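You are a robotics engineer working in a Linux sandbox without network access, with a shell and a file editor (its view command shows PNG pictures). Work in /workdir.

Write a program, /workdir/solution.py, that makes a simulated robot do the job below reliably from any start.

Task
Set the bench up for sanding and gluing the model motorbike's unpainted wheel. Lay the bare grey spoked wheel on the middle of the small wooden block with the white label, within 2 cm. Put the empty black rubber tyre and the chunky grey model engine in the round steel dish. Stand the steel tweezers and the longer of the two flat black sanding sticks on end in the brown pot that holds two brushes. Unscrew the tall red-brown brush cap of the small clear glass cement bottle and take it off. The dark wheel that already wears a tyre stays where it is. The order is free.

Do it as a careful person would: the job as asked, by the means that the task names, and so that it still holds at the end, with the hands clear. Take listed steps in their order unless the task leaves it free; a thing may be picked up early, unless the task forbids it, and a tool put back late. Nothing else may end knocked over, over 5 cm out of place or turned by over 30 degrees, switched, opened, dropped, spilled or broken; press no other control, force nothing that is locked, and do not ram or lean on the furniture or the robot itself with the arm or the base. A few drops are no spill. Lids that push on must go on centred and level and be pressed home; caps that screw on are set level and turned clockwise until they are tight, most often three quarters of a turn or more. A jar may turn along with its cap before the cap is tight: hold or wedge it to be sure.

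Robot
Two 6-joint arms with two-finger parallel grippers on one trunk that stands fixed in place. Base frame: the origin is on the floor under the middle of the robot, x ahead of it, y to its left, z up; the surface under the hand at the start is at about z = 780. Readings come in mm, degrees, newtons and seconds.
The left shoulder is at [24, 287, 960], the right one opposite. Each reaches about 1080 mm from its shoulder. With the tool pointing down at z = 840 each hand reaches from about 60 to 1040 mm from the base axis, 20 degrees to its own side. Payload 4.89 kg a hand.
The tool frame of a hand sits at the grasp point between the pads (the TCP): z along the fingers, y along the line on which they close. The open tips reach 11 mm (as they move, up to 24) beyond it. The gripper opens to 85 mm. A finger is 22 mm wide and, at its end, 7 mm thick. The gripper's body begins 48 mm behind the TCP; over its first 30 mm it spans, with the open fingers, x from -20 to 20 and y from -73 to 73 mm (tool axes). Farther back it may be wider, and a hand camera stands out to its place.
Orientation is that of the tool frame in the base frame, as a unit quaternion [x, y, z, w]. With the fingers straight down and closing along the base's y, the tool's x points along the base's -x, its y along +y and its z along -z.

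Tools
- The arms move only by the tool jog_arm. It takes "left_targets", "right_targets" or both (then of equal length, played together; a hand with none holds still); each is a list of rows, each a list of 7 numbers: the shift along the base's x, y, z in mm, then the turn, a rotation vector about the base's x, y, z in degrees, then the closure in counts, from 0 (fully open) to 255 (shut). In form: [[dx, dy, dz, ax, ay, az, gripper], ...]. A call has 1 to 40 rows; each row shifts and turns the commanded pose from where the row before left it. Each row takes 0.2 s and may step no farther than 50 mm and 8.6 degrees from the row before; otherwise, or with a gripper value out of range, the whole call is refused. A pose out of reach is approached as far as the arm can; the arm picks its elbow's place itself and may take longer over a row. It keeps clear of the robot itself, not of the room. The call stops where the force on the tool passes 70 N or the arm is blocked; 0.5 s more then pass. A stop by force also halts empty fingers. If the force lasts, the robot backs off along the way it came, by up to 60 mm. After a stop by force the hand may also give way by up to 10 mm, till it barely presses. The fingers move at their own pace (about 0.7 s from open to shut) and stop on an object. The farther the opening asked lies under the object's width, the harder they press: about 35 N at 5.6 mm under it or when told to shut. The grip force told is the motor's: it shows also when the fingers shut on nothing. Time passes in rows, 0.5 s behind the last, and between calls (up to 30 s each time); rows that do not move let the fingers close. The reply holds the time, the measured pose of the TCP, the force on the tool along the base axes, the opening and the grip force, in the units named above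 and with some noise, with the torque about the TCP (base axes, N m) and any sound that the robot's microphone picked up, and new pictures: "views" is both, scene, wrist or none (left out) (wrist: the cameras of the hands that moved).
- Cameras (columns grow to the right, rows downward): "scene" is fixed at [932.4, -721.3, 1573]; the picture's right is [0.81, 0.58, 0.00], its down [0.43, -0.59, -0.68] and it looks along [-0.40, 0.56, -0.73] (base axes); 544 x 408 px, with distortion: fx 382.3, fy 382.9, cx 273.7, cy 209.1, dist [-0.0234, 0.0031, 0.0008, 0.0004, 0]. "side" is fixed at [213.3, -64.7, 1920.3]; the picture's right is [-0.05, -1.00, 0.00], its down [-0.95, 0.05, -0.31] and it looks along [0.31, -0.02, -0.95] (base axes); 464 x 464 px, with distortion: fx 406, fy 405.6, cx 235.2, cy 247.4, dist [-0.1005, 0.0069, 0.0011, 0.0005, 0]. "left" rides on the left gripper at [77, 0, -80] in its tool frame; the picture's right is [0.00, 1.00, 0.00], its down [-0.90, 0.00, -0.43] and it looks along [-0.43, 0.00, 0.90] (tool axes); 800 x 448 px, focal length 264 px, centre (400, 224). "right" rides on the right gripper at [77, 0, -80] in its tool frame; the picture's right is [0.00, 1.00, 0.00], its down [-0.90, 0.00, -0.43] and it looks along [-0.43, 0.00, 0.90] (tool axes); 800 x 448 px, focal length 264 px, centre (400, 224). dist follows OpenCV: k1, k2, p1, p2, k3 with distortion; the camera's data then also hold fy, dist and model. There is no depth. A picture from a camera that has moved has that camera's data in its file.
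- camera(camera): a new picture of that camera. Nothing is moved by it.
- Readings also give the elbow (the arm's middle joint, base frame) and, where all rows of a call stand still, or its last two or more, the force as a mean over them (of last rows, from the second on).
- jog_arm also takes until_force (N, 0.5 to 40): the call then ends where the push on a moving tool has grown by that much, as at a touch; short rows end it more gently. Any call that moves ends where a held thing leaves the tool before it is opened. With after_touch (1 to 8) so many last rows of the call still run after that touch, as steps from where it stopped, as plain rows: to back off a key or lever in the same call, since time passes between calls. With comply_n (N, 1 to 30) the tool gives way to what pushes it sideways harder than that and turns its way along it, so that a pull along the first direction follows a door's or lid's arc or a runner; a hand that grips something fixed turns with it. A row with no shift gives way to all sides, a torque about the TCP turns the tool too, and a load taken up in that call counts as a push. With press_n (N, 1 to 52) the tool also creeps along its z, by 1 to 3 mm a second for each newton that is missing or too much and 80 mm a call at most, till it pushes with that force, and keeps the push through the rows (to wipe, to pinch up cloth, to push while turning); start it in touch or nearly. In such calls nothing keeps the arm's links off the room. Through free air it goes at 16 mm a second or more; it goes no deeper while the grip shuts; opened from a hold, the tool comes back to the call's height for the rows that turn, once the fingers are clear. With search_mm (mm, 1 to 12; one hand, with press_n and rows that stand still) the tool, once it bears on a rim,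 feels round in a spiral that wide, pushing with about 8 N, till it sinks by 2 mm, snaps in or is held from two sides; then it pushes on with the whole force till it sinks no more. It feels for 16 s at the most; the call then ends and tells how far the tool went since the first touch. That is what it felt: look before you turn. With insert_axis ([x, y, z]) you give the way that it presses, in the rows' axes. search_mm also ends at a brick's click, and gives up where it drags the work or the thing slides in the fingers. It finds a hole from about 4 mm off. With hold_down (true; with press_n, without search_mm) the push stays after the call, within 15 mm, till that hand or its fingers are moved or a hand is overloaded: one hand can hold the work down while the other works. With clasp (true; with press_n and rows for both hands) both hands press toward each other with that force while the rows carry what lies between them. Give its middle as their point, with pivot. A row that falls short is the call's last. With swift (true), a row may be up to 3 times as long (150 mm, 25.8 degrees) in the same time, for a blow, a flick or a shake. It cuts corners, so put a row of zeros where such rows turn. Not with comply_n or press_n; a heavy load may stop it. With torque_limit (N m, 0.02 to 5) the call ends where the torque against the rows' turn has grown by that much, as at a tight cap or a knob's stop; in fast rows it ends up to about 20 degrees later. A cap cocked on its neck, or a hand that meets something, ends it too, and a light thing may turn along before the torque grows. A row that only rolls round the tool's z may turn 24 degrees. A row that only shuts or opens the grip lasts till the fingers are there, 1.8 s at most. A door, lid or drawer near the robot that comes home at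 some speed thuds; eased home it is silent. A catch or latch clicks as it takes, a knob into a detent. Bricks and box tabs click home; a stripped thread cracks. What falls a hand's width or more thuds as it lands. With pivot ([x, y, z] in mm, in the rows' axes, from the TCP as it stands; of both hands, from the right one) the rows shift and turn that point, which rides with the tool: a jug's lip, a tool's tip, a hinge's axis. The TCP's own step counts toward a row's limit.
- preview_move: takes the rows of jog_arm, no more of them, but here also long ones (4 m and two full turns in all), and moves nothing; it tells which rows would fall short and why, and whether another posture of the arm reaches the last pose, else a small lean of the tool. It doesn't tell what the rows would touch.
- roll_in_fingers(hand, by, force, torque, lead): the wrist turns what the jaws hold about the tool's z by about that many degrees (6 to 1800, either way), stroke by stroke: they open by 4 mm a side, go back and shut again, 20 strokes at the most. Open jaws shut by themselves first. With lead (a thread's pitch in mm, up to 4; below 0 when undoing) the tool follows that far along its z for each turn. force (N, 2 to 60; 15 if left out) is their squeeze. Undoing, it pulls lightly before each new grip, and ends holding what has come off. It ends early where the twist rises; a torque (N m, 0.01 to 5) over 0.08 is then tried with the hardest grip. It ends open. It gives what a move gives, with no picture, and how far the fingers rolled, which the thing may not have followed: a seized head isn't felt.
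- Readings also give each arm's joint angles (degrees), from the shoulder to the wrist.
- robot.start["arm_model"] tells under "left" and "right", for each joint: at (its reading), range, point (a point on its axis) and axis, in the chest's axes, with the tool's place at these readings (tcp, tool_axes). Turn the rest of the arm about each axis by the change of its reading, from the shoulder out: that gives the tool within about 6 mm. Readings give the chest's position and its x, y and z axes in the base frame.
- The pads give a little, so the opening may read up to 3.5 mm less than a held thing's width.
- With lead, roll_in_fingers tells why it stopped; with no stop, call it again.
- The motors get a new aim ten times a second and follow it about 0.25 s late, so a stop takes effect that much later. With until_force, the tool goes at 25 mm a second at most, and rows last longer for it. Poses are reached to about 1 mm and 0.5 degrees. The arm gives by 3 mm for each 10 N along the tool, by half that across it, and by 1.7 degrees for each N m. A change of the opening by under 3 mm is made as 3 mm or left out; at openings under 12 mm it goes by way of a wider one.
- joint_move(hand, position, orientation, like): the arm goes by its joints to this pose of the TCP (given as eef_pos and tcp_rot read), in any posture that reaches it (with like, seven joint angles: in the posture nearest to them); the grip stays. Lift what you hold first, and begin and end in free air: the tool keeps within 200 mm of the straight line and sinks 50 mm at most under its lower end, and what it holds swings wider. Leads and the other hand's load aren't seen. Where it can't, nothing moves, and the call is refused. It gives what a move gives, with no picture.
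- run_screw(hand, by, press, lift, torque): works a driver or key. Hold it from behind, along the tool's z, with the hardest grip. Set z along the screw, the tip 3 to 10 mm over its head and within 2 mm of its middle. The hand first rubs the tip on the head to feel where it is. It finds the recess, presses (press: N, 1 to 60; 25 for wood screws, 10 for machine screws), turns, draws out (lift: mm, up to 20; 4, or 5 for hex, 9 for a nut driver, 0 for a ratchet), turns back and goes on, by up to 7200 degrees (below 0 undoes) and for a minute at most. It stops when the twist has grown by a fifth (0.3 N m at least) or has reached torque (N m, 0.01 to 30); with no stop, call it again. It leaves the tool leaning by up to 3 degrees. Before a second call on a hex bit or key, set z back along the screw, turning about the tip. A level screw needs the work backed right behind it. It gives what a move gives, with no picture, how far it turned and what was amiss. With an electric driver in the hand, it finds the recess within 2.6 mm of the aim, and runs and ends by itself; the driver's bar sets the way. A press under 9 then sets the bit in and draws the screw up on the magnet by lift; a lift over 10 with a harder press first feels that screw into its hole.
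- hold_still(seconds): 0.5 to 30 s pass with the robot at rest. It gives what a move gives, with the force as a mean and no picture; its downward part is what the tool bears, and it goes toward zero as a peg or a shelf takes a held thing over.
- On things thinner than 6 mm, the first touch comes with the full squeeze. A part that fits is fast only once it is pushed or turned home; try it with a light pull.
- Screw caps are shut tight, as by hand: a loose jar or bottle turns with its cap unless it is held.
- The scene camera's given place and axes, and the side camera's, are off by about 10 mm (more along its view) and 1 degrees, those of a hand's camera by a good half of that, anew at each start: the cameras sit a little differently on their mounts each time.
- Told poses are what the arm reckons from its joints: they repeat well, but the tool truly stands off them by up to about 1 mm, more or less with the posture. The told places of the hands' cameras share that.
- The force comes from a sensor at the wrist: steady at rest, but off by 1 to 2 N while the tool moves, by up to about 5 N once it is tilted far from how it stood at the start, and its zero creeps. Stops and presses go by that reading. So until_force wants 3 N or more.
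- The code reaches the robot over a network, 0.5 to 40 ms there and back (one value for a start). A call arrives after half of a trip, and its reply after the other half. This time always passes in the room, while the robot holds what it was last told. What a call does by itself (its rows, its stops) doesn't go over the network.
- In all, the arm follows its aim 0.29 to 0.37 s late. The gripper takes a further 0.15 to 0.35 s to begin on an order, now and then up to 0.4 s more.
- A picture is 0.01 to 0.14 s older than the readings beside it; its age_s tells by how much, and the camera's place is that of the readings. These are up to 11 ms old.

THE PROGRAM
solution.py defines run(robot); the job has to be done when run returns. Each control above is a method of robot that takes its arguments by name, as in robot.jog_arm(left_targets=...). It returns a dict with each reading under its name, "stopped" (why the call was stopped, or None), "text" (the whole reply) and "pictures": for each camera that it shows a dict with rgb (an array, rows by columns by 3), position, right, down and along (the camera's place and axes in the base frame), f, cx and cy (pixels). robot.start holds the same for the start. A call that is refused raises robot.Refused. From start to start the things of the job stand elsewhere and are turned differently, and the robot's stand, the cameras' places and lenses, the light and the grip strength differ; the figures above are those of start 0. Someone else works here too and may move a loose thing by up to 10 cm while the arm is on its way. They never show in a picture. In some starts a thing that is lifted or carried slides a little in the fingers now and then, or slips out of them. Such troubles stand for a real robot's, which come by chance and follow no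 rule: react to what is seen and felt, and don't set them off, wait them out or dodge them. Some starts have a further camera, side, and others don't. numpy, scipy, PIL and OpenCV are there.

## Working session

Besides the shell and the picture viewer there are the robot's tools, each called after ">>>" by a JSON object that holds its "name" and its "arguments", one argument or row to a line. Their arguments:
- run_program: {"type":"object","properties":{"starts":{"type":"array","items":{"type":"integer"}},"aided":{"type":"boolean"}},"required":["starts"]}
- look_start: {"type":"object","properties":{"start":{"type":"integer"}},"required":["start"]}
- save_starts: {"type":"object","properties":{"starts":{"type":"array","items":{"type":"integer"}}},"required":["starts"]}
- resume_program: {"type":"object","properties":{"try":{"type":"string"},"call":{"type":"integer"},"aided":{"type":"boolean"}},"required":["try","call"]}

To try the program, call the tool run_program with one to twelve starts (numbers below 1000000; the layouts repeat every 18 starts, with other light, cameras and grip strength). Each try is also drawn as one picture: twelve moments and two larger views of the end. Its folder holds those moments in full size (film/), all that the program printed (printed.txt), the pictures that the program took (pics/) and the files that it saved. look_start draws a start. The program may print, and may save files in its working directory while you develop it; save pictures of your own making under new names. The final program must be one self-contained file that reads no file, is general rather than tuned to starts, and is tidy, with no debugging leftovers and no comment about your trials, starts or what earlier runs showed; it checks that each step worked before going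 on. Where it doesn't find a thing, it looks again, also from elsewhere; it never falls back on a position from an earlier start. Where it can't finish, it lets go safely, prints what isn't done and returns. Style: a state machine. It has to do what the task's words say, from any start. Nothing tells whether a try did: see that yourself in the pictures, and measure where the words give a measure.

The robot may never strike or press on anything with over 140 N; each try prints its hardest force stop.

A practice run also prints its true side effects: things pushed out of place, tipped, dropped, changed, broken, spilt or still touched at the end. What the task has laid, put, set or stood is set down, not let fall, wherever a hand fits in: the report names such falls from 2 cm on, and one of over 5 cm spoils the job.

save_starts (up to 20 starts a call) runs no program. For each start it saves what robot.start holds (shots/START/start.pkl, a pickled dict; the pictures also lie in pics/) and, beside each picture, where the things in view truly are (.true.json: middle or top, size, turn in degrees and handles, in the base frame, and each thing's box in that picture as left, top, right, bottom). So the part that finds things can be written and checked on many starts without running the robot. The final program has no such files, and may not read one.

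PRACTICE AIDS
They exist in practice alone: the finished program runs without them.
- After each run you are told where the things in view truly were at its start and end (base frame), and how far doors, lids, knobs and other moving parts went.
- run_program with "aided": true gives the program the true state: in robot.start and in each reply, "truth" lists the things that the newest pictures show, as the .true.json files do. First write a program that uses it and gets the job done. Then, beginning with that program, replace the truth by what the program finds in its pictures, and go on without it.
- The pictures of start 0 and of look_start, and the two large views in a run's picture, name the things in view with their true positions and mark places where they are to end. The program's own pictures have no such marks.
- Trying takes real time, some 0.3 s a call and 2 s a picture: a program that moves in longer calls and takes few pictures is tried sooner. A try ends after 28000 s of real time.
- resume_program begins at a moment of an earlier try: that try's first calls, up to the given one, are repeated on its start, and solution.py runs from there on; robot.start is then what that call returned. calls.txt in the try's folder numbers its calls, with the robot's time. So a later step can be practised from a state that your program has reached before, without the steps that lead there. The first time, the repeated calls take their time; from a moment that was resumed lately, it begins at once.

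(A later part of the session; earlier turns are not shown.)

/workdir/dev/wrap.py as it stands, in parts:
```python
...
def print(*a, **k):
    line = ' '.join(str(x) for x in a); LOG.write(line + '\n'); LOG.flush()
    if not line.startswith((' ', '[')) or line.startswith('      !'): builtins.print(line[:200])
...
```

```bash
cd /workdir; cat src/50_cargo.py src/55_cap.py
```

```text
# ---------------------------------------------------------------------------- ways to take and to set down

def pad_point(width, tilt, depth):
    """The middle of that part of a pad which lies within a depth of its lowest point: in the tool frame, and its height."""
    x, z = np.meshgrid(np.linspace(-11, 11, 45), tip_reach(width) - np.linspace(0, 37, 75))
    height = -x * np.sin(np.radians(tilt)) - z * np.cos(np.radians(tilt))
    height -= height.min()
    low = height <= depth
    return np.array([x[low].mean(), 0.0, z[low].mean()]), height[low].mean()


@dataclass
class Grasp:
    """A way to hold a thing: the hand's pose, and how the thing then lies in the tool frame."""
    arm: Arm
    pose: np.ndarray
    spot: Spot
    contact: np.ndarray     # where the pads bear on it, in the tool frame
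    droop: float = 0.0      # how far it has swung about that point since
    rolled: bool = False    # whether it has come to lie between the pads by its thin side

    def in_tool(self, x, y, z):
        point = tool_axes(self.pose).T @ (self.spot.point(x, y, z) - self.pose[:3])
        return self.contact + Rotation.from_rotvec([0, -self.droop, 0], degrees=True).apply(point - self.contact)


@dataclass
class Seat:
    """A way to set a thing down: the hand's pose, where that puts the thing from the middle of its goal, and a merit."""
    pose: np.ndarray
    offset: np.ndarray
    merit: float = 0.0


class Cargo:
    """A thing that has to go into or onto another."""
    shape = goal = None
    width = gape = 0.0              # the opening that holds it, and the opening on the way to it
    widths = ()                     # between which openings it counts as held
    tips = depth = 0.0              # how far the fingertips stay above the ground, and how far the pads reach up the thing
    tilts = (0, 15, -15, 28)
    rests = (-9.0, 9.0)             # between which heights over its seat it may come to rest
    release = 9.0                   # how far the fingers open to let go
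    heap = ()                       # the room it takes at its goal: distance from the middle, radius, height

    def holds(self, spot):
        """Places between the pads (x, y in the thing's frame), each with a yaw of the hand."""
        raise NotImplementedError

    def seats(self, grasp, goal, taken):
        """The ways to set the thing down, given the sides of the goal (as bearings) that are taken."""
        raise NotImplementedError

    def grasps(self, arm, spot):
        for tilt in self.tilts:
            contact, height = pad_point(self.width, tilt, self.depth)
            for (x, y), yaw in self.holds(spot):
                point = spot.point(x, y, self.tips + height)
                for unwrapped in arm.yaws(yaw, point):
                    yield Grasp(arm, pose_with(point, contact, unwrapped, tilt), spot, contact)

    def drawback(self, grasp):
        """How much a grasp is worse than the best kind."""
        return abs(grasp.pose[4] - self.tilts[0]) / 3

    def seize(self, rig, arm):
        """Shuts the fingers bit by bit till they press lightly; a thin thing is only held by shutting them right up."""
        for opening in np.arange(self.width + 4, self.widths[0] - 7, -3.2):
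            rig.grip(arm, opening if opening > 12 else 0)
            if rig.reading(arm, "grip_force") > 10:
                break

    def balls(self, grasp):
        """The held thing as balls in the tool frame that reach no lower than its foot."""
        radii = np.minimum(self.shape.body[:, 2], 24)
        return np.array([[*grasp.in_tool(x, y, min(radius, top * 0.9)), radius] for (x, y, _, top), radius in zip(self.shape.body, radii)])

    def droop(self, bench, grasp, hover):
        """How far the held thing has swung in the fingers; that matters to a long one only."""
        return grasp.droop

    def inside(self, spot, goal):
        return spot.distance(goal.at) < 40 and spot.at[2] < goal.at[2] + self.goal.height - 8

    def in_place(self, seen, goal, views):
        """Whether the thing, let go at its goal, is in it: it is not seen lying beside it or across its rim."""
        return seen.score < self.shape.least or self.inside(seen, goal)


class Wheel(Cargo):
    shape, goal, heap = WHEEL, BLOCK, (0, 30, 32)
    width, widths, gape, tips, depth = 56, (52.5, 59.5), 69, 3, 11

    def holds(self, spot):
        return [((0, 0), yaw) for yaw in range(0, 360, 15)]

    def seats(self, grasp, goal, taken):
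        return [Seat(pose_with(goal.point(0, 0, BLOCK_TOP), grasp.in_tool(0, 0, 0), yaw, grasp.pose[4]), np.zeros(3)) for yaw in range(0, 360, 20)]

    def in_place(self, seen, goal, views):
        return seen.score > self.shape.least and seen.distance(goal.at) < 12


class Engine(Cargo):
    """Held across its crankcase, and laid to one side of the dish's floor."""
    shape, goal, heap = ENGINE, DISH, (14, 30, 42)
    width, widths, gape, tips, depth = 28, (23.5, 32.5), 46, 9, 13

    def holds(self, spot):
        return [((0, 0), spot.turn + turn) for turn in (0, 180)]

    def seats(self, grasp, goal, taken):
        return [Seat(pose_with(goal.point(0, 0, DISH_FLOOR) + 14 * heading(side), grasp.in_tool(-6, 0, 0), side + turn, grasp.pose[4]), 14 * heading(side))
                for side in range(0, 360, 20) for turn in (-90, 90)]


class Tyre(Cargo):
    """Squeezed gently from outside, where it can't catch on a finger. It tips between the pads as it comes to lean on the engine."""
    shape, goal, heap = TYRE, DISH, (0, 40, 62)
    width, widths, gape, tips, depth = 47, (43, 51), 72, 0, 11
    rests, release = (-9.0, 34.0), 21.0

    def holds(self, spot):
        return [((0, 0), yaw) for yaw in range(0, 360, 10)]

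    def seize(self, rig, arm):
        """The fingertips swing down as they squash it, so the hand rises between two grips."""
        rig.grip(arm, self.width + 9)
        rig.move(arm, [drawn_back(arm.pose, 2.5)])
        rig.grip(arm, self.width)

    def seats(self, grasp, goal, taken):
        sides = [(taken[0] + 180 + off, -abs(off) / 3) for off in (0, -15, 15, -30, 30)] if taken else [(side, 0) for side in range(0, 360, 20)]
        out = 7.0 if taken else 1.0
        return [Seat(pose_with(goal.point(0, 0, DISH_FLOOR) + out * heading(side), grasp.in_tool(0, 0, 0), side + turn, grasp.pose[4]), out * heading(side), merit)
                for side, merit in sides for turn in (0, 180)]

    def in_place(self, seen, goal, views):
        if seen.score > self.shape.least:
            return self.inside(seen, goal)
        floor, shifts = goal.point(0, 0, DISH_FLOOR), range(-16, 17, 4)
        for shape in map(leaning_tyre, (33, 20, 48)):
            poses = np.array([[*(floor + [x, y, 0]), turn] for x, y, turn in itertools.product(shifts, shifts, shape.turns)])
            spots = [Spot(pose[:3], pose[3]) for pose in poses[np.argsort(-match(views, shape, poses))[:3]]]
            if max(fit(views, shape, spot, floor[2] + np.array([-4, 8])).score for spot in spots) > shape.least:
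                return True
        return False


class LongTool(Cargo):
    """Held near one end by a slanting hand, turned upright, and stood beside the brushes, leaning a little outwards."""
    goal = POT
    length = inset = 0.0
    skews = ()              # how far it may be turned off the pot's wall
    rests, release = (-5.5, 18.0), 10.0
    places = ((0, 22, 0), (0, 18, -3), (0, 26, -5), (-8, 21, -5), (8, 21, -5), (0, 14, -6))     # along the brushes, beside them, merit
    lean = 6.0

    def holds(self, spot):
        return [((end * (self.length / 2 - self.inset), 0), spot.turn + turn) for end in (-1, 1) for turn in (0, 180)]

    def foot(self, grasp):
        """The free end, in the tool frame."""
        return max((grasp.in_tool(end * self.length / 2, 0, 2) for end in (-1, 1)), key=np.linalg.norm)

    def grasps(self, arm, spot):
        return (grasp for grasp in super().grasps(arm, spot) if self.foot(grasp)[2] > grasp.contact[2])

    def seats(self, grasp, goal, taken):
        foot = self.foot(grasp)
        upright = np.degrees(np.arctan2(*(foot - grasp.contact)[::2]))
        seats = []
        for sign, (x, y, merit), skew, turn in itertools.product((-1, 1), self.places, self.skews, (0, 180)):
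            side, place = goal.turn + 90 * sign, goal.point(x, sign * y, POT_FLOOR)
            crowded = any(abs(wrap(side - other)) < 60 for other in taken)
            pose = pose_with(place, foot, side + skew + turn + 90 * grasp.rolled, upright + (self.lean if turn else -self.lean))
            seats.append(Seat(pose, place - goal.at, merit - abs(skew) / 8 - 12 * crowded))
        return seats


class Tweezers(LongTool):
    shape, skews, heap = TWEEZERS, (0, -25, 25, -50, 50), (36, 30, 113)
    length, inset, width, widths, gape, tips, depth = 105, 14, 5, (1.2, 9), 18, 1.6, 6
    tilts = (-30, -20, -40, 30)

    def drawback(self, grasp):
        """The joined end gives the firmer hold, unless they lie flat: then only the points stand high enough."""
        by_points = np.linalg.norm(grasp.in_tool(self.length / 2, 0, 0)) < self.length / 2
        return super().drawback(grasp) + 15 * (by_points != (grasp.spot.look is FLAT_TWEEZERS))


class Stick(LongTool):
    shape, skews, heap = STICK, (0, -20, 20), (36, 38, 143)
    length, inset, width, widths, gape, tips, depth = 135, 20, 21.5, (1.2, 24.5), 33, 1.0, 3.5
    tilts = (-30, -20, -40)

    def droop(self, bench, grasp, hover):
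        """Follows the stick's edges in the hand's pictures: the farther it has swung, the sooner they end.

        The pictures are taken high over the pot, where its dark mouth is not behind the stick."""
        views = [] if grasp.rolled else bench.views_from(grasp.arm, [raised(hover, 90), raised(hover, 50)])
        if not views:
            return grasp.droop
        pose = grasp.arm.measured(bench.rig.reply)

        def pixels(points):
            return views[-1].project(pose[:3] + points @ tool_axes(pose).T)

        shares = np.arange(0.3, 1.6, 0.005)
        axis = grasp.contact + (self.foot(grasp) - grasp.contact) * shares[:, None]
        shifts = np.array([near + (far - near) * shares for near in np.arange(-3, 3.1, 0.5) for far in near + np.arange(-5, 5.1, 0.5)])
        support = 0
        for side in (-self.width / 2, self.width / 2):
            lines = pixels(axis + (side + shifts)[..., None] * [0, 1, 0])
            edges = np.mean([edge_along(view, lines[:, :-1], lines[:, 1:]) for view in views], 0)
            support = support + np.cumsum(edges - 0.35, 1).max(0)
        angles = np.arange(-12, 25, 0.5)
        feet = pixels(np.array([self.foot(replace(grasp, droop=angle)) for angle in angles]))
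        scores = np.interp(-feet[:, 1], -pixels(axis)[1:, 1], support) - 0.3 * np.abs(angles)
        return angles[np.argmax(scores)] if scores.max() > 40 else grasp.droop


def ease(rig, arm, poses, opening, weights):
    """How comfortable each pose is; minus infinity where the arm can't take it.

    The weights tell how much it matters that the hand, and the fingertips, are clear of things on the bench."""
    free, hand, tips = rig.gaps(arm, poses, opening, rig.other(arm).rest)
    turned = np.abs(np.asarray(poses)[:, 3] - [bearing(pose[:2] - arm.base[:2]) for pose in poses])
    merit = np.minimum(free, 25) / 3 + weights[0] * np.minimum(hand, 5) + weights[1] * np.minimum(tips, 0) - turned / 40
    return np.where((free > 3) & (hand > -8), merit, -np.inf)


def underfoot(rig, poses, cargo):
    """For each pose, how far things on the bench stand up into the way of the fingertips."""
    corners = [(x, side * (cargo.gape / 2 + y), tip_reach(cargo.width)) for x in (-12, -4, 4, 12) for side in (-1, 1) for y in (-2, 3, 8)]
    points = poses[:, None, :3] + np.einsum("nij,kj->nki", tool_axes(poses), corners)
    return np.maximum(BENCH_GRID.sample(rig.relief.height, points) - points[..., 2], 0).max(1)


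def choose_seat(rig, cargo, grasp, goal, taken, refused=()):
    """The best way to set a held thing down, unlike those that were refused before; or None."""
    arm = grasp.arm
    seats = [replace(seat, pose=np.r_[seat.pose[:3], yaw, seat.pose[4]]) for seat in cargo.seats(grasp, goal, taken)
             for yaw in arm.yaws(seat.pose[3], seat.pose)]
    if not seats:
        return None
    poses, offsets = np.array([seat.pose for seat in seats]), np.array([seat.offset for seat in seats])
    merits = np.minimum(ease(rig, arm, poses, cargo.width, (1, 0)), ease(rig, arm, raised(poses, cargo.goal.height + 25), cargo.width, (0, 0)) + 3)
    merits += [seat.merit - abs(seat.pose[3] - grasp.pose[3]) / 60 for seat in seats]
    for seat in refused:
        merits -= 2 * (np.abs(poses[:, 3] - seat.pose[3]) < 12) + 4 * (np.linalg.norm(offsets - seat.offset, axis=1) < 3)
    load, arm.load = arm.load, cargo.balls(grasp)
    hovers = ((k, rig.above(arm, poses[k], 20)) for k in np.argsort(-merits)[:30] if np.isfinite(merits[k]))
    best = next((k for k, hover in hovers if np.isfinite(ease(rig, arm, [hover], cargo.width, (0, 0))[0])), None)
    arm.load = load
    return None if best is None else replace(seats[best], merit=merits[best])


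def choose_grasp(rig, cargo, spot, goal, taken, failed):
    """The best grasp from which the thing can be set down as well, unlike those that have failed; or None."""
    best, best_merit = None, -np.inf
    for arm in (rig.left, rig.right):
        grasps = list(cargo.grasps(arm, spot))
        poses = np.array([grasp.pose for grasp in grasps])
        merits = np.minimum(ease(rig, arm, poses, cargo.gape, (1, 1.5)), ease(rig, arm, raised(poses, 50), cargo.gape, (0, 0)) + 5)
        merits -= [cargo.drawback(grasp) for grasp in grasps] + 2 * underfoot(rig, poses, cargo)
        for grasp in failed:
            alike = (np.abs(wrap(poses[:, 3] - grasp.pose[3], 180)) < 25) & (np.linalg.norm(poses[:, :2] - grasp.pose[:2], axis=1) < 15)
            merits -= alike * (6 + 4 * (grasp.arm is arm) + 4 * (np.abs(poses[:, 3:] - grasp.pose[3:]).max(1) < 5))
        for k in np.argsort(-merits):
            if merits[k] + 10 < best_merit or not np.isfinite(merits[k]):
                break
            seat = choose_seat(rig, cargo, grasps[k], goal, taken)
            if seat and merits[k] + seat.merit > best_merit:
                best, best_merit = grasps[k], merits[k] + seat.merit
    return best


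# ---------------------------------------------------------------------------- the bottle and its cap

BOTTLE_WIDTH, CAP_WIDTH = 41.0, 27.5
CAP_WIDTHS = (CAP_WIDTH - 3.5, CAP_WIDTH + 3.5)
CAP_GRIP = np.array([0, 0, tip_reach(CAP_WIDTH) - 4])       # where the cap is held, in the tool frame
STROKE = 60.0           # how far the cap is turned with one grip
PITCH = 2.7             # how far it rises in a full turn


def holding_pose(bottle, yaw):
    """The hand that holds the bottle comes in nearly level, and takes it low down."""
    return pose_with(bottle.point(0, 0, 16.5), [0, 0, tip_reach(BOTTLE_WIDTH) - 7], yaw, -60)


def turning_pose(bottle, yaw, up=0.0):
    """The hand that turns the cap leans the other way, and swings about the bottle's axis."""
    return pose_with(bottle.point(0, 0, 51 + up), CAP_GRIP, yaw, 35)


def choose_hands(rig, bottle, failed):
    """The best way for two hands to meet at the bottle, as (holder, its yaw, turner, its yaw in mid stroke); or None."""
    best, best_merit = None, -np.inf
    for holder, direction in itertools.product((rig.left, rig.right), range(0, 360, 5)):
        turner = rig.other(holder)
        for yaw in holder.yaws(direction, bottle.at):
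            hold = holding_pose(bottle, yaw)
            merit = ease(rig, holder, [hold, drawn_back(hold, 30), drawn_back(hold, 60)], 62, (1, 1.5)).min()
            merit -= 15 * sum(abs(wrap(yaw - other)) < 15 for other in failed)
            for off in range(-80, 81, 10) if merit > best_merit else []:
                for middle in turner.yaws(direction + off, bottle.at):
                    poses = [turning_pose(bottle, middle + swing, up) for swing in (-STROKE / 2, 0, STROKE / 2) for up in (0, 55)]
                    alone = ease(rig, turner, poses, 38, (1, 0)).min()
                    together = rig.gaps(turner, poses, 38, hold, BOTTLE_WIDTH)[0].min()
                    total = min(merit, alone + 2, 1.5 * together + 12) - abs(off) / 100
                    if together > -4 and total > best_merit:
                        best, best_merit = (holder, yaw, turner, middle), total
    return best


def choose_cap_rest(rig, arm, bottle, refused):
    """A pose that lays the cap on its side on a bare, level patch near the bottle."""
    span = np.hypot(*np.mgrid[-7:8, -7:8]) * BENCH_GRID.cell
    highest = ndimage.maximum_filter(rig.relief.height, footprint=span <= 33)[::2, ::2].ravel()
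    places = BENCH_GRID.points()[::2, ::2].reshape(-1, 2)
    away = np.linalg.norm(places - bottle.at[:2], axis=-1)
    costs = np.where(away > 75, away / 20 + 2.5 * np.maximum(highest - MAT - 2, 0), np.inf)
    options = [(pose_with([*places[k], MAT + 13.5] + 15 * heading(yaw), CAP_GRIP, yaw, -55), costs[k])
               for k in np.argsort(costs)[:60] for direction in range(0, 360, 20) for yaw in arm.yaws(direction, places[k])]
    poses, costs = (np.array(column) for column in zip(*options))
    merits = np.minimum(ease(rig, arm, poses, 38, (1, 1)), ease(rig, arm, raised(poses, 60), 38, (0, 0)) + 5)
    merits -= costs + np.abs(poses[:, 3] - arm.pose[3]) / 40
    for pose in refused:
        merits -= 5 * (np.linalg.norm(poses[:, :2] - pose[:2], axis=1) < 30)
    if not np.isfinite(merits.max()):
        raise Setback("there is no place for the cap")
    best = [poses[k] for k in np.argsort(-merits)[:12] if np.isfinite(merits[k])]
    return next((pose for pose in best if len(next(rig.routes(arm, arm.pose, raised(pose, 18)), [])) == 3), best[0])
```

```bash
cd /workdir; cat src/60_job.py; cat dev/t_tw6.py; cat dev/v_tw7.py
```

```text
# ---------------------------------------------------------------------------- the job

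ATTEMPTS = 12           # setbacks after which a part of the job is given up


class Machine:
    """A state machine. Each state is a method that does one step, checks it, and returns the next state or None.

    It begins at start. A setback leads to recover, and too many of them to give_up."""

    def __init__(self, bench):
        self.bench, self.rig = bench, bench.rig
        self.done, self.setback, self.setbacks = False, None, 0
        self.leeway = 0.0       # how much lower than measured the clutter is taken to be, once it has left no way in

    def run(self):
        state = self.start
        while state and self.setbacks <= ATTEMPTS + 2:
            self.bench.twist = wrap(50.0 * self.setbacks, 220)
            try:
                state = state()
            except (Setback, self.rig.robot.Refused) as setback:
                print(f"{state.__name__}: {setback}")
                self.setback, self.setbacks = setback, self.setbacks + 1
                state = self.recover if self.setbacks <= ATTEMPTS else self.give_up
        return self.done

    def search(self):
        """Looks over the whole bench again, from other places than before, for a thing that was not to be seen."""
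        self.setbacks += 2
        self.bench.search(self.setback.shape, 5.0 * self.setbacks)
        return self.start


class Transfer(Machine):
    """Takes one thing to its goal."""

    def __init__(self, bench, cargo):
        super().__init__(bench)
        self.cargo, self.grasp, self.seat, self.slipped_at = cargo, None, None, None
        self.failed, self.refused = [], []      # grasps and seats that have been tried
        self.taken = [side for other, side in bench.placed.items() if other.goal is cargo.goal]

    @property
    def arm(self):
        return self.grasp.arm

    def holding(self):
        return self.grasp is not None and self.rig.holding(self.arm, self.cargo.widths)

    def check_hold(self):
        if not self.holding():
            raise Setback(f"the {self.cargo.shape.name} has left the fingers")

    def start(self):
        bench, cargo = self.bench, self.cargo
        if cargo in bench.placed:
            return self.check_place
        goal, spot = bench.locate(cargo.goal), bench.locate(cargo.shape)
        bench.explore(spot.at)
        bench.shape_relief(cargo.shape, self.leeway)
        self.grasp = choose_grasp(self.rig, cargo, spot, goal, self.taken, self.failed)
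        bench.shape_relief()
        if self.grasp is None:
            bench.suspect(cargo.shape, spot.at)
            self.leeway += 4
            raise Setback(f"no hand can take the {cargo.shape.name} to the {cargo.goal.name}")
        return self.approach

    def approach(self):
        rig, arm = self.rig, self.arm
        rig.park(rig.other(arm))
        rig.grip(arm, self.cargo.gape)
        hover = rig.above(arm, self.grasp.pose, 20)
        self.bench.confirm(arm, self.cargo.shape, hover)
        rig.travel(arm, hover)
        return self.take

    def take(self):
        """Feels for the ground beside the thing, grips it at the right height above that, and lifts it."""
        rig, cargo, grasp, arm = self.rig, self.cargo, self.grasp, self.arm
        self.bench.suspect(cargo.shape, grasp.spot.at)
        self.bench.handled.add(cargo.shape)
        swing = (tip_reach(cargo.width) - tip_reach(cargo.gape)) * np.cos(np.radians(grasp.pose[4]))
        ground = raised(grasp.pose, -cargo.tips - swing)
        rig.feel(arm, raised(ground, -10))
        rise = arm.pose[2] - ground[2]
        if grasp.spot.at[2] > MAT + 4:
            rise = max(rise, -4)
        elif grasp.spot.at[2] + rise > MAT + 2.5 + len(self.failed):
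            raise Setback(f"a finger came down on something beside the {cargo.shape.name}")
        if abs(rise) > 9:
            raise Setback(f"the fingers did not come down beside the {cargo.shape.name}")
        grasp.pose, grasp.spot = raised(grasp.pose, rise), replace(grasp.spot, at=grasp.spot.at + [0, 0, rise])
        rig.move(arm, [grasp.pose], 4)
        cargo.seize(rig, arm)
        if not rig.gripping(arm, cargo.widths):
            raise Setback(f"the fingers did not shut on the {cargo.shape.name}")
        grasp.rolled = rig.reading(arm, "opening") < cargo.width - 9
        self.bench.remove(cargo.shape)
        arm.load = cargo.balls(grasp)
        rig.move(arm, [raised(grasp.pose, 15)], 8)
        return self.carry

    def plan_seat(self, goal):
        """Chooses how to set the thing down, and returns the pose from which it is lowered."""
        self.seat = choose_seat(self.rig, self.cargo, self.grasp, goal, self.taken, self.refused)
        if self.seat is None:
            raise NoWay(f"the {self.cargo.goal.name} is out of reach")
        return self.rig.above(self.arm, self.seat.pose, 20)

    def carry(self):
        """Takes the thing over its goal, making up for any swing of it in the fingers."""
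        bench, cargo, grasp = self.bench, self.cargo, self.grasp
        self.check_hold()
        goal = bench.locate(cargo.goal)
        hover = self.plan_seat(goal)
        bench.confirm(self.arm, cargo.goal, hover)
        droop = cargo.droop(bench, grasp, hover)
        if abs(droop - grasp.droop) > 2:
            grasp.droop = droop
            self.arm.load = cargo.balls(grasp)
            hover = self.plan_seat(goal)
        self.rig.travel(self.arm, hover)
        self.check_hold()
        return self.set_down

    def set_down(self):
        cargo, (lowest, highest) = self.cargo, self.cargo.rests
        left = self.rig.feel(self.arm, raised(self.seat.pose, -9), 3.5)
        self.check_hold()
        if left is None or not lowest <= left - 9 <= highest:
            self.bench.suspect(cargo.goal, self.bench.spots[cargo.goal].at)
            raise Setback(f"the {cargo.shape.name} did not come to rest in its place")
        self.bench.placed[cargo] = bearing(self.seat.offset)
        self.bench.shape_relief()
        self.rig.let_go(self.arm, cargo.release)
        return self.check_place

    def check_place(self):
        self.bench.revisit(self.cargo.goal)
        self.done = self.bench.has_arrived(self.cargo)
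        if not self.done:
            raise Setback(f"the {self.cargo.shape.name} is not in its place")

    def put_back(self):
        """Sets the held thing down where it came from, or else where the hand is."""
        with suppress(NoWay):
            self.rig.travel(self.arm, self.rig.above(self.arm, self.grasp.pose, 20))
        self.bench.suspect(self.cargo.shape, self.carried_at())
        self.rig.put_down(self.arm)

    def carried_at(self):
        return self.arm.pose[:3] + tool_axes(self.arm.pose) @ self.grasp.in_tool(0, 0, 0)

    def find_fallen(self):
        """Looks for a thing that has slipped out. If it did so by its goal and lies nowhere around, it has fallen in."""
        bench, cargo = self.bench, self.cargo
        place, self.slipped_at = self.slipped_at, None
        goal = bench.locate(cargo.goal)
        try:
            spot = bench.locate(cargo.shape)
            place, inside = spot.at, cargo.inside(spot, goal)
        except Lost:
            inside = goal.distance(place) < (45 if bench.glimpsed(cargo.shape) else 120)
            if not inside:
                raise
        if inside:
            bench.spots.pop(cargo.shape, None)
            bench.placed[cargo] = bearing(place - goal.at)
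            bench.shape_relief()
        return self.start

    def recover(self):
        rig, bench, cargo = self.rig, self.bench, self.cargo
        moved, lost = isinstance(self.setback, Moved), isinstance(self.setback, Lost)
        if self.holding():
            rig.rise(self.arm)
            self.refused += [self.seat] if self.seat and not moved else []
            if self.seat and not lost and (moved or len(self.refused) % 4):
                return self.carry
            self.put_back()
        elif self.grasp:
            if len(self.arm.load):
                self.slipped_at, self.arm.load = self.carried_at(), NO_LOAD
                bench.suspect(cargo.shape, self.slipped_at)
            rig.grip(self.arm, max(cargo.gape, self.arm.opening))
            rig.rise(self.arm)
        self.failed += [self.grasp] if self.grasp and not moved else []
        self.grasp = self.seat = None
        return self.search if lost else self.start if self.slipped_at is None else self.find_fallen

    def give_up(self):
        if self.holding():
            self.put_back()
        for arm in (self.rig.left, self.rig.right):
            arm.load = NO_LOAD
            self.rig.grip(arm, max(self.cargo.gape, arm.opening))
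            self.rig.rise(arm)


class Uncapping(Machine):
    """One hand holds the bottle while the other unscrews the cap, lifts it off and lays it down."""

    def __init__(self, bench):
        super().__init__(bench)
        self.bottle, self.holder, self.turner = None, self.rig.left, self.rig.right
        self.yaw = self.middle = 0.0            # the holder's yaw, and the turner's in mid stroke
        self.turned, self.lifted = 0.0, False
        self.failed, self.refused = [], []      # yaws of the holder and rests for the cap that have been tried

    def cap_pose(self, swing, up=0.0):
        return turning_pose(self.bottle, self.middle + swing, up)

    def start(self):
        if self.lifted:
            return self.check_cap
        self.bottle = self.bench.locate(BOTTLE)
        self.bench.explore(self.bottle.at)
        return self.hold_bottle

    def hold_bottle(self):
        rig, bench = self.rig, self.bench
        bench.shape_relief(BOTTLE, self.leeway)
        hands = choose_hands(rig, self.bottle, self.failed)
        bench.shape_relief()
        if hands is None:
            bench.suspect(BOTTLE, self.bottle.at)
            self.leeway += 4
            raise Setback("the hands can't meet at the bottle")
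        self.holder, self.yaw, self.turner, self.middle = hands
        rig.park(self.turner)
        rig.grip(self.holder, BOTTLE_WIDTH + 21)
        hold = holding_pose(self.bottle, self.yaw)
        bench.confirm(self.holder, BOTTLE, rig.above(self.holder, drawn_back(hold, 55)))
        bench.suspect(BOTTLE, self.bottle.at)
        rig.travel(self.holder, drawn_back(hold, 55))
        if rig.feel(self.holder, hold, 5) is not None:
            raise Setback("the fingers met something on their way to the bottle")
        if abs(rig.grip(self.holder, BOTTLE_WIDTH - 12) - BOTTLE_WIDTH) > 3:
            raise Setback("the fingers did not shut on the bottle")
        return self.reach_cap

    def reach_cap(self):
        rig, turner, first = self.rig, self.turner, self.cap_pose(-STROKE / 2)
        rig.grip(turner, CAP_WIDTH + 14)
        rig.travel(turner, rig.above(turner, first, 45))
        if rig.feel(turner, first, 5) is not None:
            raise Setback("the fingers met something on their way to the cap")
        self.turned = 0.0
        return self.turn_cap

    def turn_cap(self):
        self.rig.grip(self.turner, CAP_WIDTH - 12)
        if not self.rig.gripping(self.turner, CAP_WIDTHS):
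            raise Setback("the fingers did not shut on the cap")
        self.rig.move(self.turner, [self.cap_pose(swing - STROKE / 2, swing / 360 * PITCH) for swing in np.linspace(0, STROKE, 10)[1:]])
        self.turned += STROKE
        return self.lift_cap if self.turned > 400 else self.swing_back

    def swing_back(self):
        if self.turned > 900:
            raise Setback("the cap does not come loose")
        self.rig.grip(self.turner, CAP_WIDTH + 9)
        self.rig.move(self.turner, [self.cap_pose(STROKE / 2 - swing) for swing in np.linspace(0, STROKE, 10)[1:]])
        return self.turn_cap

    def pull_on_bottle(self):
        self.rig.reply = self.rig.robot.hold_still(seconds=0.5)
        return self.rig.reading(self.holder, "wrist_force")[2]

    def lift_cap(self):
        """Lifts the cap a little at first: if it is still on its thread, the hand on the bottle feels that."""
        rig, turner = self.rig, self.turner
        down, before = turner.pose, self.pull_on_bottle()
        rig.move(turner, [raised(down, 6)], 2)
        self.lifted = self.pull_on_bottle() - before < 2
        if not self.lifted or rig.feel(turner, raised(down, 54), 6) is not None:
            rig.move(turner, [down], 2)
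            return self.swing_back
        under = tool_axes(turner.pose).T @ [0, 0, -1.0]
        turner.load = np.array([[*(CAP_GRIP + depth * under), radius] for depth, radius in ((0, 14), (15, 14), (38, 5))])
        return self.release_bottle

    def at_bottle(self, arm):
        return self.bottle is not None and self.bottle.distance(arm.pose) < 50 and arm.pose[2] < self.bottle.at[2] + 110

    def release_bottle(self):
        if self.at_bottle(self.holder):
            self.rig.let_go(self.holder, 19, 55)
        self.rig.park(self.holder)
        return self.lay_cap if self.rig.holding(self.turner, CAP_WIDTHS) else self.check_cap

    def lay_cap(self):
        rig, turner = self.rig, self.turner
        rest = choose_cap_rest(rig, turner, self.bottle, self.refused)
        self.refused.append(rest)
        rig.travel(turner, raised(rest, 18))
        left = rig.feel(turner, raised(rest, -10), 3.5)
        if left is None or left > 20:
            raise Setback("the cap did not come to rest")
        rig.grip(turner, CAP_WIDTH + 10)
        turner.load = NO_LOAD
        rig.move(turner, [raised(turner.pose, 40)], 10)
        return self.check_cap

    def check_cap(self):
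        self.turner.load = NO_LOAD
        if not self.bench.inspect(self.bottle.point(0, 0, BOTTLE.height)):
            raise Setback("the bottle is out of sight")
        cap = fit(self.bench.scan.views, BOTTLE, self.bottle, self.bottle.at[2] + np.array([-3, 12]))
        self.done = self.lifted = cap.score < BOTTLE.least - 0.1
        if not self.done:
            raise Setback("the cap is still on the bottle")

    def withdraw(self):
        """Takes the empty hands off the cap and the bottle."""
        self.turner.load = NO_LOAD
        if self.at_bottle(self.turner):
            self.rig.grip(self.turner, CAP_WIDTH + 14)
            self.rig.move(self.turner, [raised(self.turner.pose, 45)], 10)
        if self.at_bottle(self.holder):
            self.rig.let_go(self.holder, 19, 55)
        for arm in (self.turner, self.holder):
            self.rig.rise(arm)

    def recover(self):
        if self.rig.holding(self.turner, CAP_WIDTHS):
            self.rig.rise(self.turner)
            return self.release_bottle
        self.withdraw()
        self.failed += [] if self.lifted or isinstance(self.setback, Moved) else [self.yaw]
        return self.search if isinstance(self.setback, Lost) else self.start

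    def give_up(self):
        if self.rig.holding(self.turner, CAP_WIDTHS):
            if self.at_bottle(self.holder):
                self.rig.let_go(self.holder, 19, 55)
            self.rig.put_down(self.turner)
        self.withdraw()


class Job(Machine):
    """Surveys the bench, does the parts of the job one by one, and looks them over again."""

    def __init__(self, robot):
        super().__init__(Bench(Rig(robot)))
        self.waiting = [Wheel(), Engine(), Tyre(), Tweezers(), Stick()]
        self.arrived, self.cap_off = dict.fromkeys(self.waiting, False), False

    def start(self):
        self.bench.survey(SHAPES)
        return self.move_next

    def move_next(self):
        if not self.waiting:
            return self.uncap
        cargo = self.waiting.pop(0)
        self.arrived[cargo] = Transfer(self.bench, cargo).run()
        return self.move_next

    def uncap(self):
        self.cap_off = Uncapping(self.bench).run()
        return self.review

    def review(self):
        """Sees that nothing has left its place in the meantime, and takes back to it what has."""
        for goal in LEDGES:
            cargoes = [cargo for cargo in self.bench.placed if cargo.goal is goal]
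            if cargoes:
                self.bench.revisit(goal)
            for cargo in [cargo for cargo in cargoes if not self.bench.has_arrived(cargo)]:
                self.arrived[cargo] = Transfer(self.bench, cargo).run()
        return self.finish

    def finish(self):
        for arm in (self.rig.left, self.rig.right):
            self.rig.park(arm)

    def recover(self):
        for arm in (self.rig.left, self.rig.right):
            self.rig.rise(arm)
        return self.start if self.waiting else self.finish

    def give_up(self):
        return None

    def report(self):
        undone = [f"the {cargo.shape.name} is not at the {cargo.goal.name}" for cargo, arrived in self.arrived.items() if not arrived]
        undone += [] if self.cap_off else ["the cap is not off the bottle"]
        return "Not done: " + "; ".join(undone) if undone else "The job is done."


def run(robot):
    job = Job(robot)
    job.run()
    print(job.report())
import sys,os; os.environ['OMP_NUM_THREADS']=os.environ['OPENBLAS_NUM_THREADS']='1'; sys.path.insert(0,'/workdir/tools')
from replay import *
import multiprocessing as mp
cv2.setNumThreads(1)
np.set_printoptions(precision=2,linewidth=250)
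def mk(s):
    v=View.__new__(View); v.__dict__.update(s)
    for k in ('tone','edges','free'): setattr(v,k,s[k].astype(np.float32))
    return v
P,N=pickle.load(open('/tmp/tw_crop.pkl','rb'))
def thorough(S,sh,spot):
    V=[mk(s) for s in S]; best=[]
    for flip in (0,180):
        tries=np.array([[*spot.point(x,y,z),spot.turn+t+flip] for x,y,z,t in itertools.product((-3,3),np.arange(-4.5,5,1.5),(-3,0,3),np.arange(-4.5,5,1.5))]); tries[:,2]=np.clip(tries[:,2],778,786)
        for k in np.argsort(-match(V,sh,tries))[:1]: best.append(fit(V,sh,Spot(tries[k,:3],tries[k,3]),(778,786),(1.0,0.4)))
    f=best_first(best)[0]; return f,showing(V,sh,f.pose)[0][0]
def model(z=5.5,line=(),gain=0.4,d=2.5,zl=4.5,w=6.0,cuts=(-52,-42,-10,20,42,51),steps=(-52,-42,0,42),extra=(),blank=()):
    return Shape("tweezers",TWEEZERS.body,sides(104,(0.6,6.3),z,cuts)+(step(LIGHTER,sides(104,(0.6,6.3),5,steps),(14,-4),(0,0)) if steps else []),turns=TWEEZERS.turns,
      detail=(wires((gain,0,0),sides(104,(0.4,w),zl,line),d) if line else [])+list(extra),blank=list(TWEEZERS.blank)+list(blank))
def ev(name):
    sh=eval(name); tr=[]; er=[]; M=[]
    for run,V,c,yaw,z in P:
        f,m=thorough(V,sh,Spot(np.r_[c,782],yaw)); tr.append(f.score); er.append([*((f.at[:2]-c)@np.array([heading(yaw)[:2],heading(yaw+90)[:2]]).T),f.at[2]-z,wrap(f.turn-yaw)]); M.append(m)
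    fa,FM=zip(*[thorough(V,sh,Spot(p[:3],p[3])) for run,V,p in N]); fs=np.array([f.score for f in fa]); tr=np.array(tr); er=np.array(er); o=np.argsort(tr)
    return f"{name}\n true mean {tr.mean():.2f} low {[(P[k][0][9:],round(float(tr[k]),2)) for k in o[:6]]}\n false mean {fs.mean():.2f} top {[(int(k),round(float(fs[k]),2)) for k in np.argsort(-fs)[:5]]} GAP {tr.min()-fs.max():.2f} {np.sort(tr)[:5].mean()-np.sort(fs)[-5:].mean():.2f} err mean {er[:,:3].mean(0)} sd {er[:,:3].std(0)} flips {(abs(er[:,3])>20).sum()}"+(f"\n T {np.mean(M,0)}\n F {np.mean(FM,0)}" if os.environ.get('M') else '')
if __name__=='__main__':
  with mp.Pool(2) as p:
    for r in p.imap(ev,sys.argv[1:]): print(r,flush=True)
from t_tw6 import *
sh=eval(sys.argv[1]); ims=[]
for a in sys.argv[2:]:
    if a[0]=='n': run,S,p=N[int(a[1:])]; spot=Spot(p[:3],p[3])
    else: run,S,c,yaw,z=next(p for p in P if p[0].endswith(a)); spot=Spot(np.r_[c,782],yaw)
    f,m=thorough(S,sh,spot); R=[]; print(a,round(f.score,2),f.pose,m)
    for s in S: v=mk(s); v.rgb=v.rgb.astype(np.float32); R.append(rect(v,f.at,f.turn,f.at[2]+4.5,(66,16),0.2))
    im=sum(r[0]*r[1][...,None] for r in R)/(sum(r[1] for r in R)[...,None]+1e-6); cv2.putText(im,f"{a} {f.score:.2f}",(2,12),0,0.45,(255,0,0))
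    for x,y in ((-52,0),(30,5),(30,-5),(50,6),(50,-6)): dot(im,[((x+66)/0.2,(16-y)/0.2)],(255,0,0),1)
    ims.append(im)
show('a',tile(ims,2),0.7)
```

```bash
cd /workdir/dev; ls -la /tmp/tw_crop.pkl; timeout 400 python3 - <<'E'
from t_tw6 import *
print([p[0] for p in P]); print([(i,n[0]) for i,n in enumerate(N)])
E
M=1 timeout 500 python3 t_tw6.py "model()"
```

```text
-rw-r--r-- 1 agent agent 344620824 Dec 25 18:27 /tmp/tw_crop.pkl
['024_start110', '024_start111', '024_start112', '025_start113', '025_start114', '025_start115', '027_start118', '027_start119', '027_start120', '028_start121', '028_start122', '028_start123', '029_start124', '029_start125', '029_start126', '030_start127', '030_start128', '030_start129', '031_start130', '031_start131', '031_start132', '032_start133', '032_start134', '032_start135', '033_start136', '033_start151', '033_start152']
[(0, '031_start131'), (1, '033_start136'), (2, '033_start152'), (3, '033_start136'), (4, '024_start112'), (5, '031_start131'), (6, '031_start132'), (7, '031_start131'), (8, '024_start111'), (9, '033_start152'), (10, '032_start134'), (11, '029_start124'), (12, '025_start115'), (13, '033_start152'), (14, '032_start135'), (15, '025_start113'), (16, '033_start151'), (17, '024_start110'), (18, '025_start113'), (19, '031_start130'), (20, '032_start133'), (21, '025_start114'), (22, '032_start135'), (23, '033_start152'), (24, '033_start152'), (25, '032_start134'), (26, '029_start125'), (27, '032_start135'), (28, '033_start152'), (29, '025_start113'), (30, '031_start130'), (31, '029_start126'), (32, '029_start125'), (33, '033_start136'), (34, '024_start110'), (35, '031_start131'), (36, '031_start130'), (37, '024_start110'), (38, '029_start124'), (39, '025_start114'), (40, '025_start114'), (41, '024_start111'), (42, '025_start114'),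 (43, '033_start152'), (44, '024_start110'), (45, '032_start134'), (46, '025_start113'), (47, '024_start111'), (48, '025_start114'), (49, '031_start132'), (50, '031_start132'), (51, '032_start134'), (52, '031_start132'), (53, '024_start111'), (54, '033_start152'), (55, '032_start133'), (56, '029_start125'), (57, '029_start125'), (58, '025_start114'), (59, '024_start112')]
model()
 true mean 0.67 low [('152', 0.51), ('134', 0.52), ('136', 0.53), ('118', 0.53), ('113', 0.54), ('125', 0.55)]
 false mean 0.44 top [(0, 0.52), (2, 0.51), (1, 0.51), (3, 0.5), (4, 0.5)] GAP -0.01 0.02 err mean [-0.19 -1.26 -1.35] sd [2.33 1.33 2.27] flips 1
 T [ 0.66  0.6   0.73  0.67  0.79  0.7   0.81  0.75  0.75  0.7   0.85  0.9   0.87  0.92  0.93  0.9   0.02  0.01 -0.02  0.14  0.01 -0.02]
 F [ 0.65  0.57  0.63  0.6   0.71  0.36  0.76  0.38  0.61  0.37  0.68  0.77  0.65  0.74  0.78  0.47  0.01  0.1   0.    0.19 -0.38  0.07]
```

```bash
cd /workdir/dev; timeout 400 python3 v_tw7.py "model()" 152 134 136 118 113 125 110 120 n0 n1 n2 n3 n4 n5 n6 n7
```

```text
152 0.51 [797.03 -92.03 784.1   50.  ] [ 0.28  0.53  0.47  0.75  0.61  0.62  0.51  0.76  0.56  0.88  0.52  0.97  0.83  0.93  0.97  0.95 -0.06 -0.13  0.02  0.41  0.01  0.32]
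134 0.52 [ 797.63  -93.19  779.9  -125.88] [ 0.5   0.76  0.76  0.69  0.79  0.44  0.91  0.45  0.67 -0.01  0.97  0.75  0.97  0.95  0.91  0.52  0.02 -0.03  0.01  0.1   0.35 -0.2 ]
136 0.53 [555.9  -58.53 778.6  110.5 ] [ 0.71  0.28  0.75  0.31  0.8   0.43  0.9   0.64  0.8   0.74  0.72  0.96  0.88  0.92  0.94  0.97  0.03 -0.08  0.24 -0.04 -0.81  0.52]
118 0.53 [557.51 -59.53 778.   110.5 ] [ 0.78  0.37  0.76  0.35  0.79  0.44  0.83  0.61  0.78  0.76  0.5   0.96  0.79  0.91  0.91  0.96  0.04 -0.1   0.27 -0.01 -0.81  0.46]
113 0.54 [ 721.44  -10.26  786.   -155.  ] [ 0.53  0.43  0.82  0.6   0.86  0.64  0.75  0.59  0.59  0.28  0.96  0.97  0.72  0.95  0.86  0.49  0.26 -0.02 -0.06  0.32  0.07 -0.02]
125 0.55 [710.21 -75.73 779.9   77.5 ] [ 0.24  0.73  0.55  0.73  0.29  0.62  0.53  0.92  0.73  0.65  0.5   0.75  0.74  0.76  0.88  0.77  0.09  0.05 -0.12  0.12  0.    0.13]
110 0.74 [ 774.23  105.35  783.5  -175.52] [ 0.8   0.46  0.68  0.67  0.9   0.76  0.86  0.72  0.78  0.79  0.92  0.97  0.83  0.97  0.96  0.97  0.06 -0.11 -0.03  0.1   0.15  0.06]
120 0.73 [ 684.07  103.13  782.9  -174.  ] [ 0.88  0.61  0.83  0.67  1.01  0.67  1.01  0.57  0.87  0.7   0.97  0.97  0.59  0.97  0.97  0.97 -0.16  0.16 -0.2   0.03  0.15  0.07]
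n0 0.52 [ 774.35 -174.42  783.5  -141.92] [ 0.51  0.47  0.68  0.58  1.04  0.47  1.01  0.45  0.91  0.35  0.78  0.79  0.86  0.88  0.73  0.75 -0.17  0.03  0.03  0.42 -0.88  0.31]
n1 0.51 [1046.99 -358.43  778.     41.3 ] [ 0.48  0.57  0.7   0.71  0.75  0.51  0.53  0.69  0.47  0.54  0.97  0.97  0.97  0.96  0.96  0.79  0.23  0.01  0.07  0.59 -0.15  0.05]
n2 0.51 [476.32 200.12 786.    75.6 ] [ 0.55  0.26  0.97  0.37  0.97  0.26  0.94  0.25  0.73  0.14  0.8   0.92  0.96  0.96  0.97  0.93  0.12  0.18 -0.11  0.05 -0.18  0.06]
n3 0.5 [ 771.53 -222.66  782.6  -142.08] [ 0.42  0.38  0.55  0.56  0.88  0.48  0.92  0.41  0.78  0.27  0.83  0.78  0.88  0.85  0.79  0.69 -0.17 -0.01 -0.04  0.3  -0.88  0.27]
n4 0.5 [ 771.8  -124.13  782.15 -141.76] [ 0.45  0.49  0.72  0.62  0.95  0.43  0.91  0.44  0.84  0.26  0.67  0.8   0.79  0.83  0.46  0.63 -0.08  0.09 -0.06  0.33 -0.9   0.2 ]
n5 0.49 [ 420.06  475.81  778.   -111.  ] [ 0.72  0.33  0.73  0.26  0.72  0.43  0.56  0.57  0.43  0.55  0.86  0.97  0.87  0.96  0.92  0.72  0.33  0.05  0.1   0.33  0.03 -0.13]
n6 0.48 [ 774.6  -223.17  782.   -141.48] [ 0.5   0.41  0.73  0.6   0.97  0.47  0.92  0.47  0.83  0.18  0.63  0.78  0.78  0.8   0.52  0.56 -0.06  0.06 -0.09  0.37 -0.9   0.15]
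n7 0.48 [412.   452.48 779.2   69.8 ] [ 0.46  0.4   0.58  0.3   0.75  0.38  0.72  0.64  0.62  0.33  0.91  0.96  0.92  0.97  0.97  0.81  0.29  0.15 -0.31  0.35 -0.21  0.13]
```

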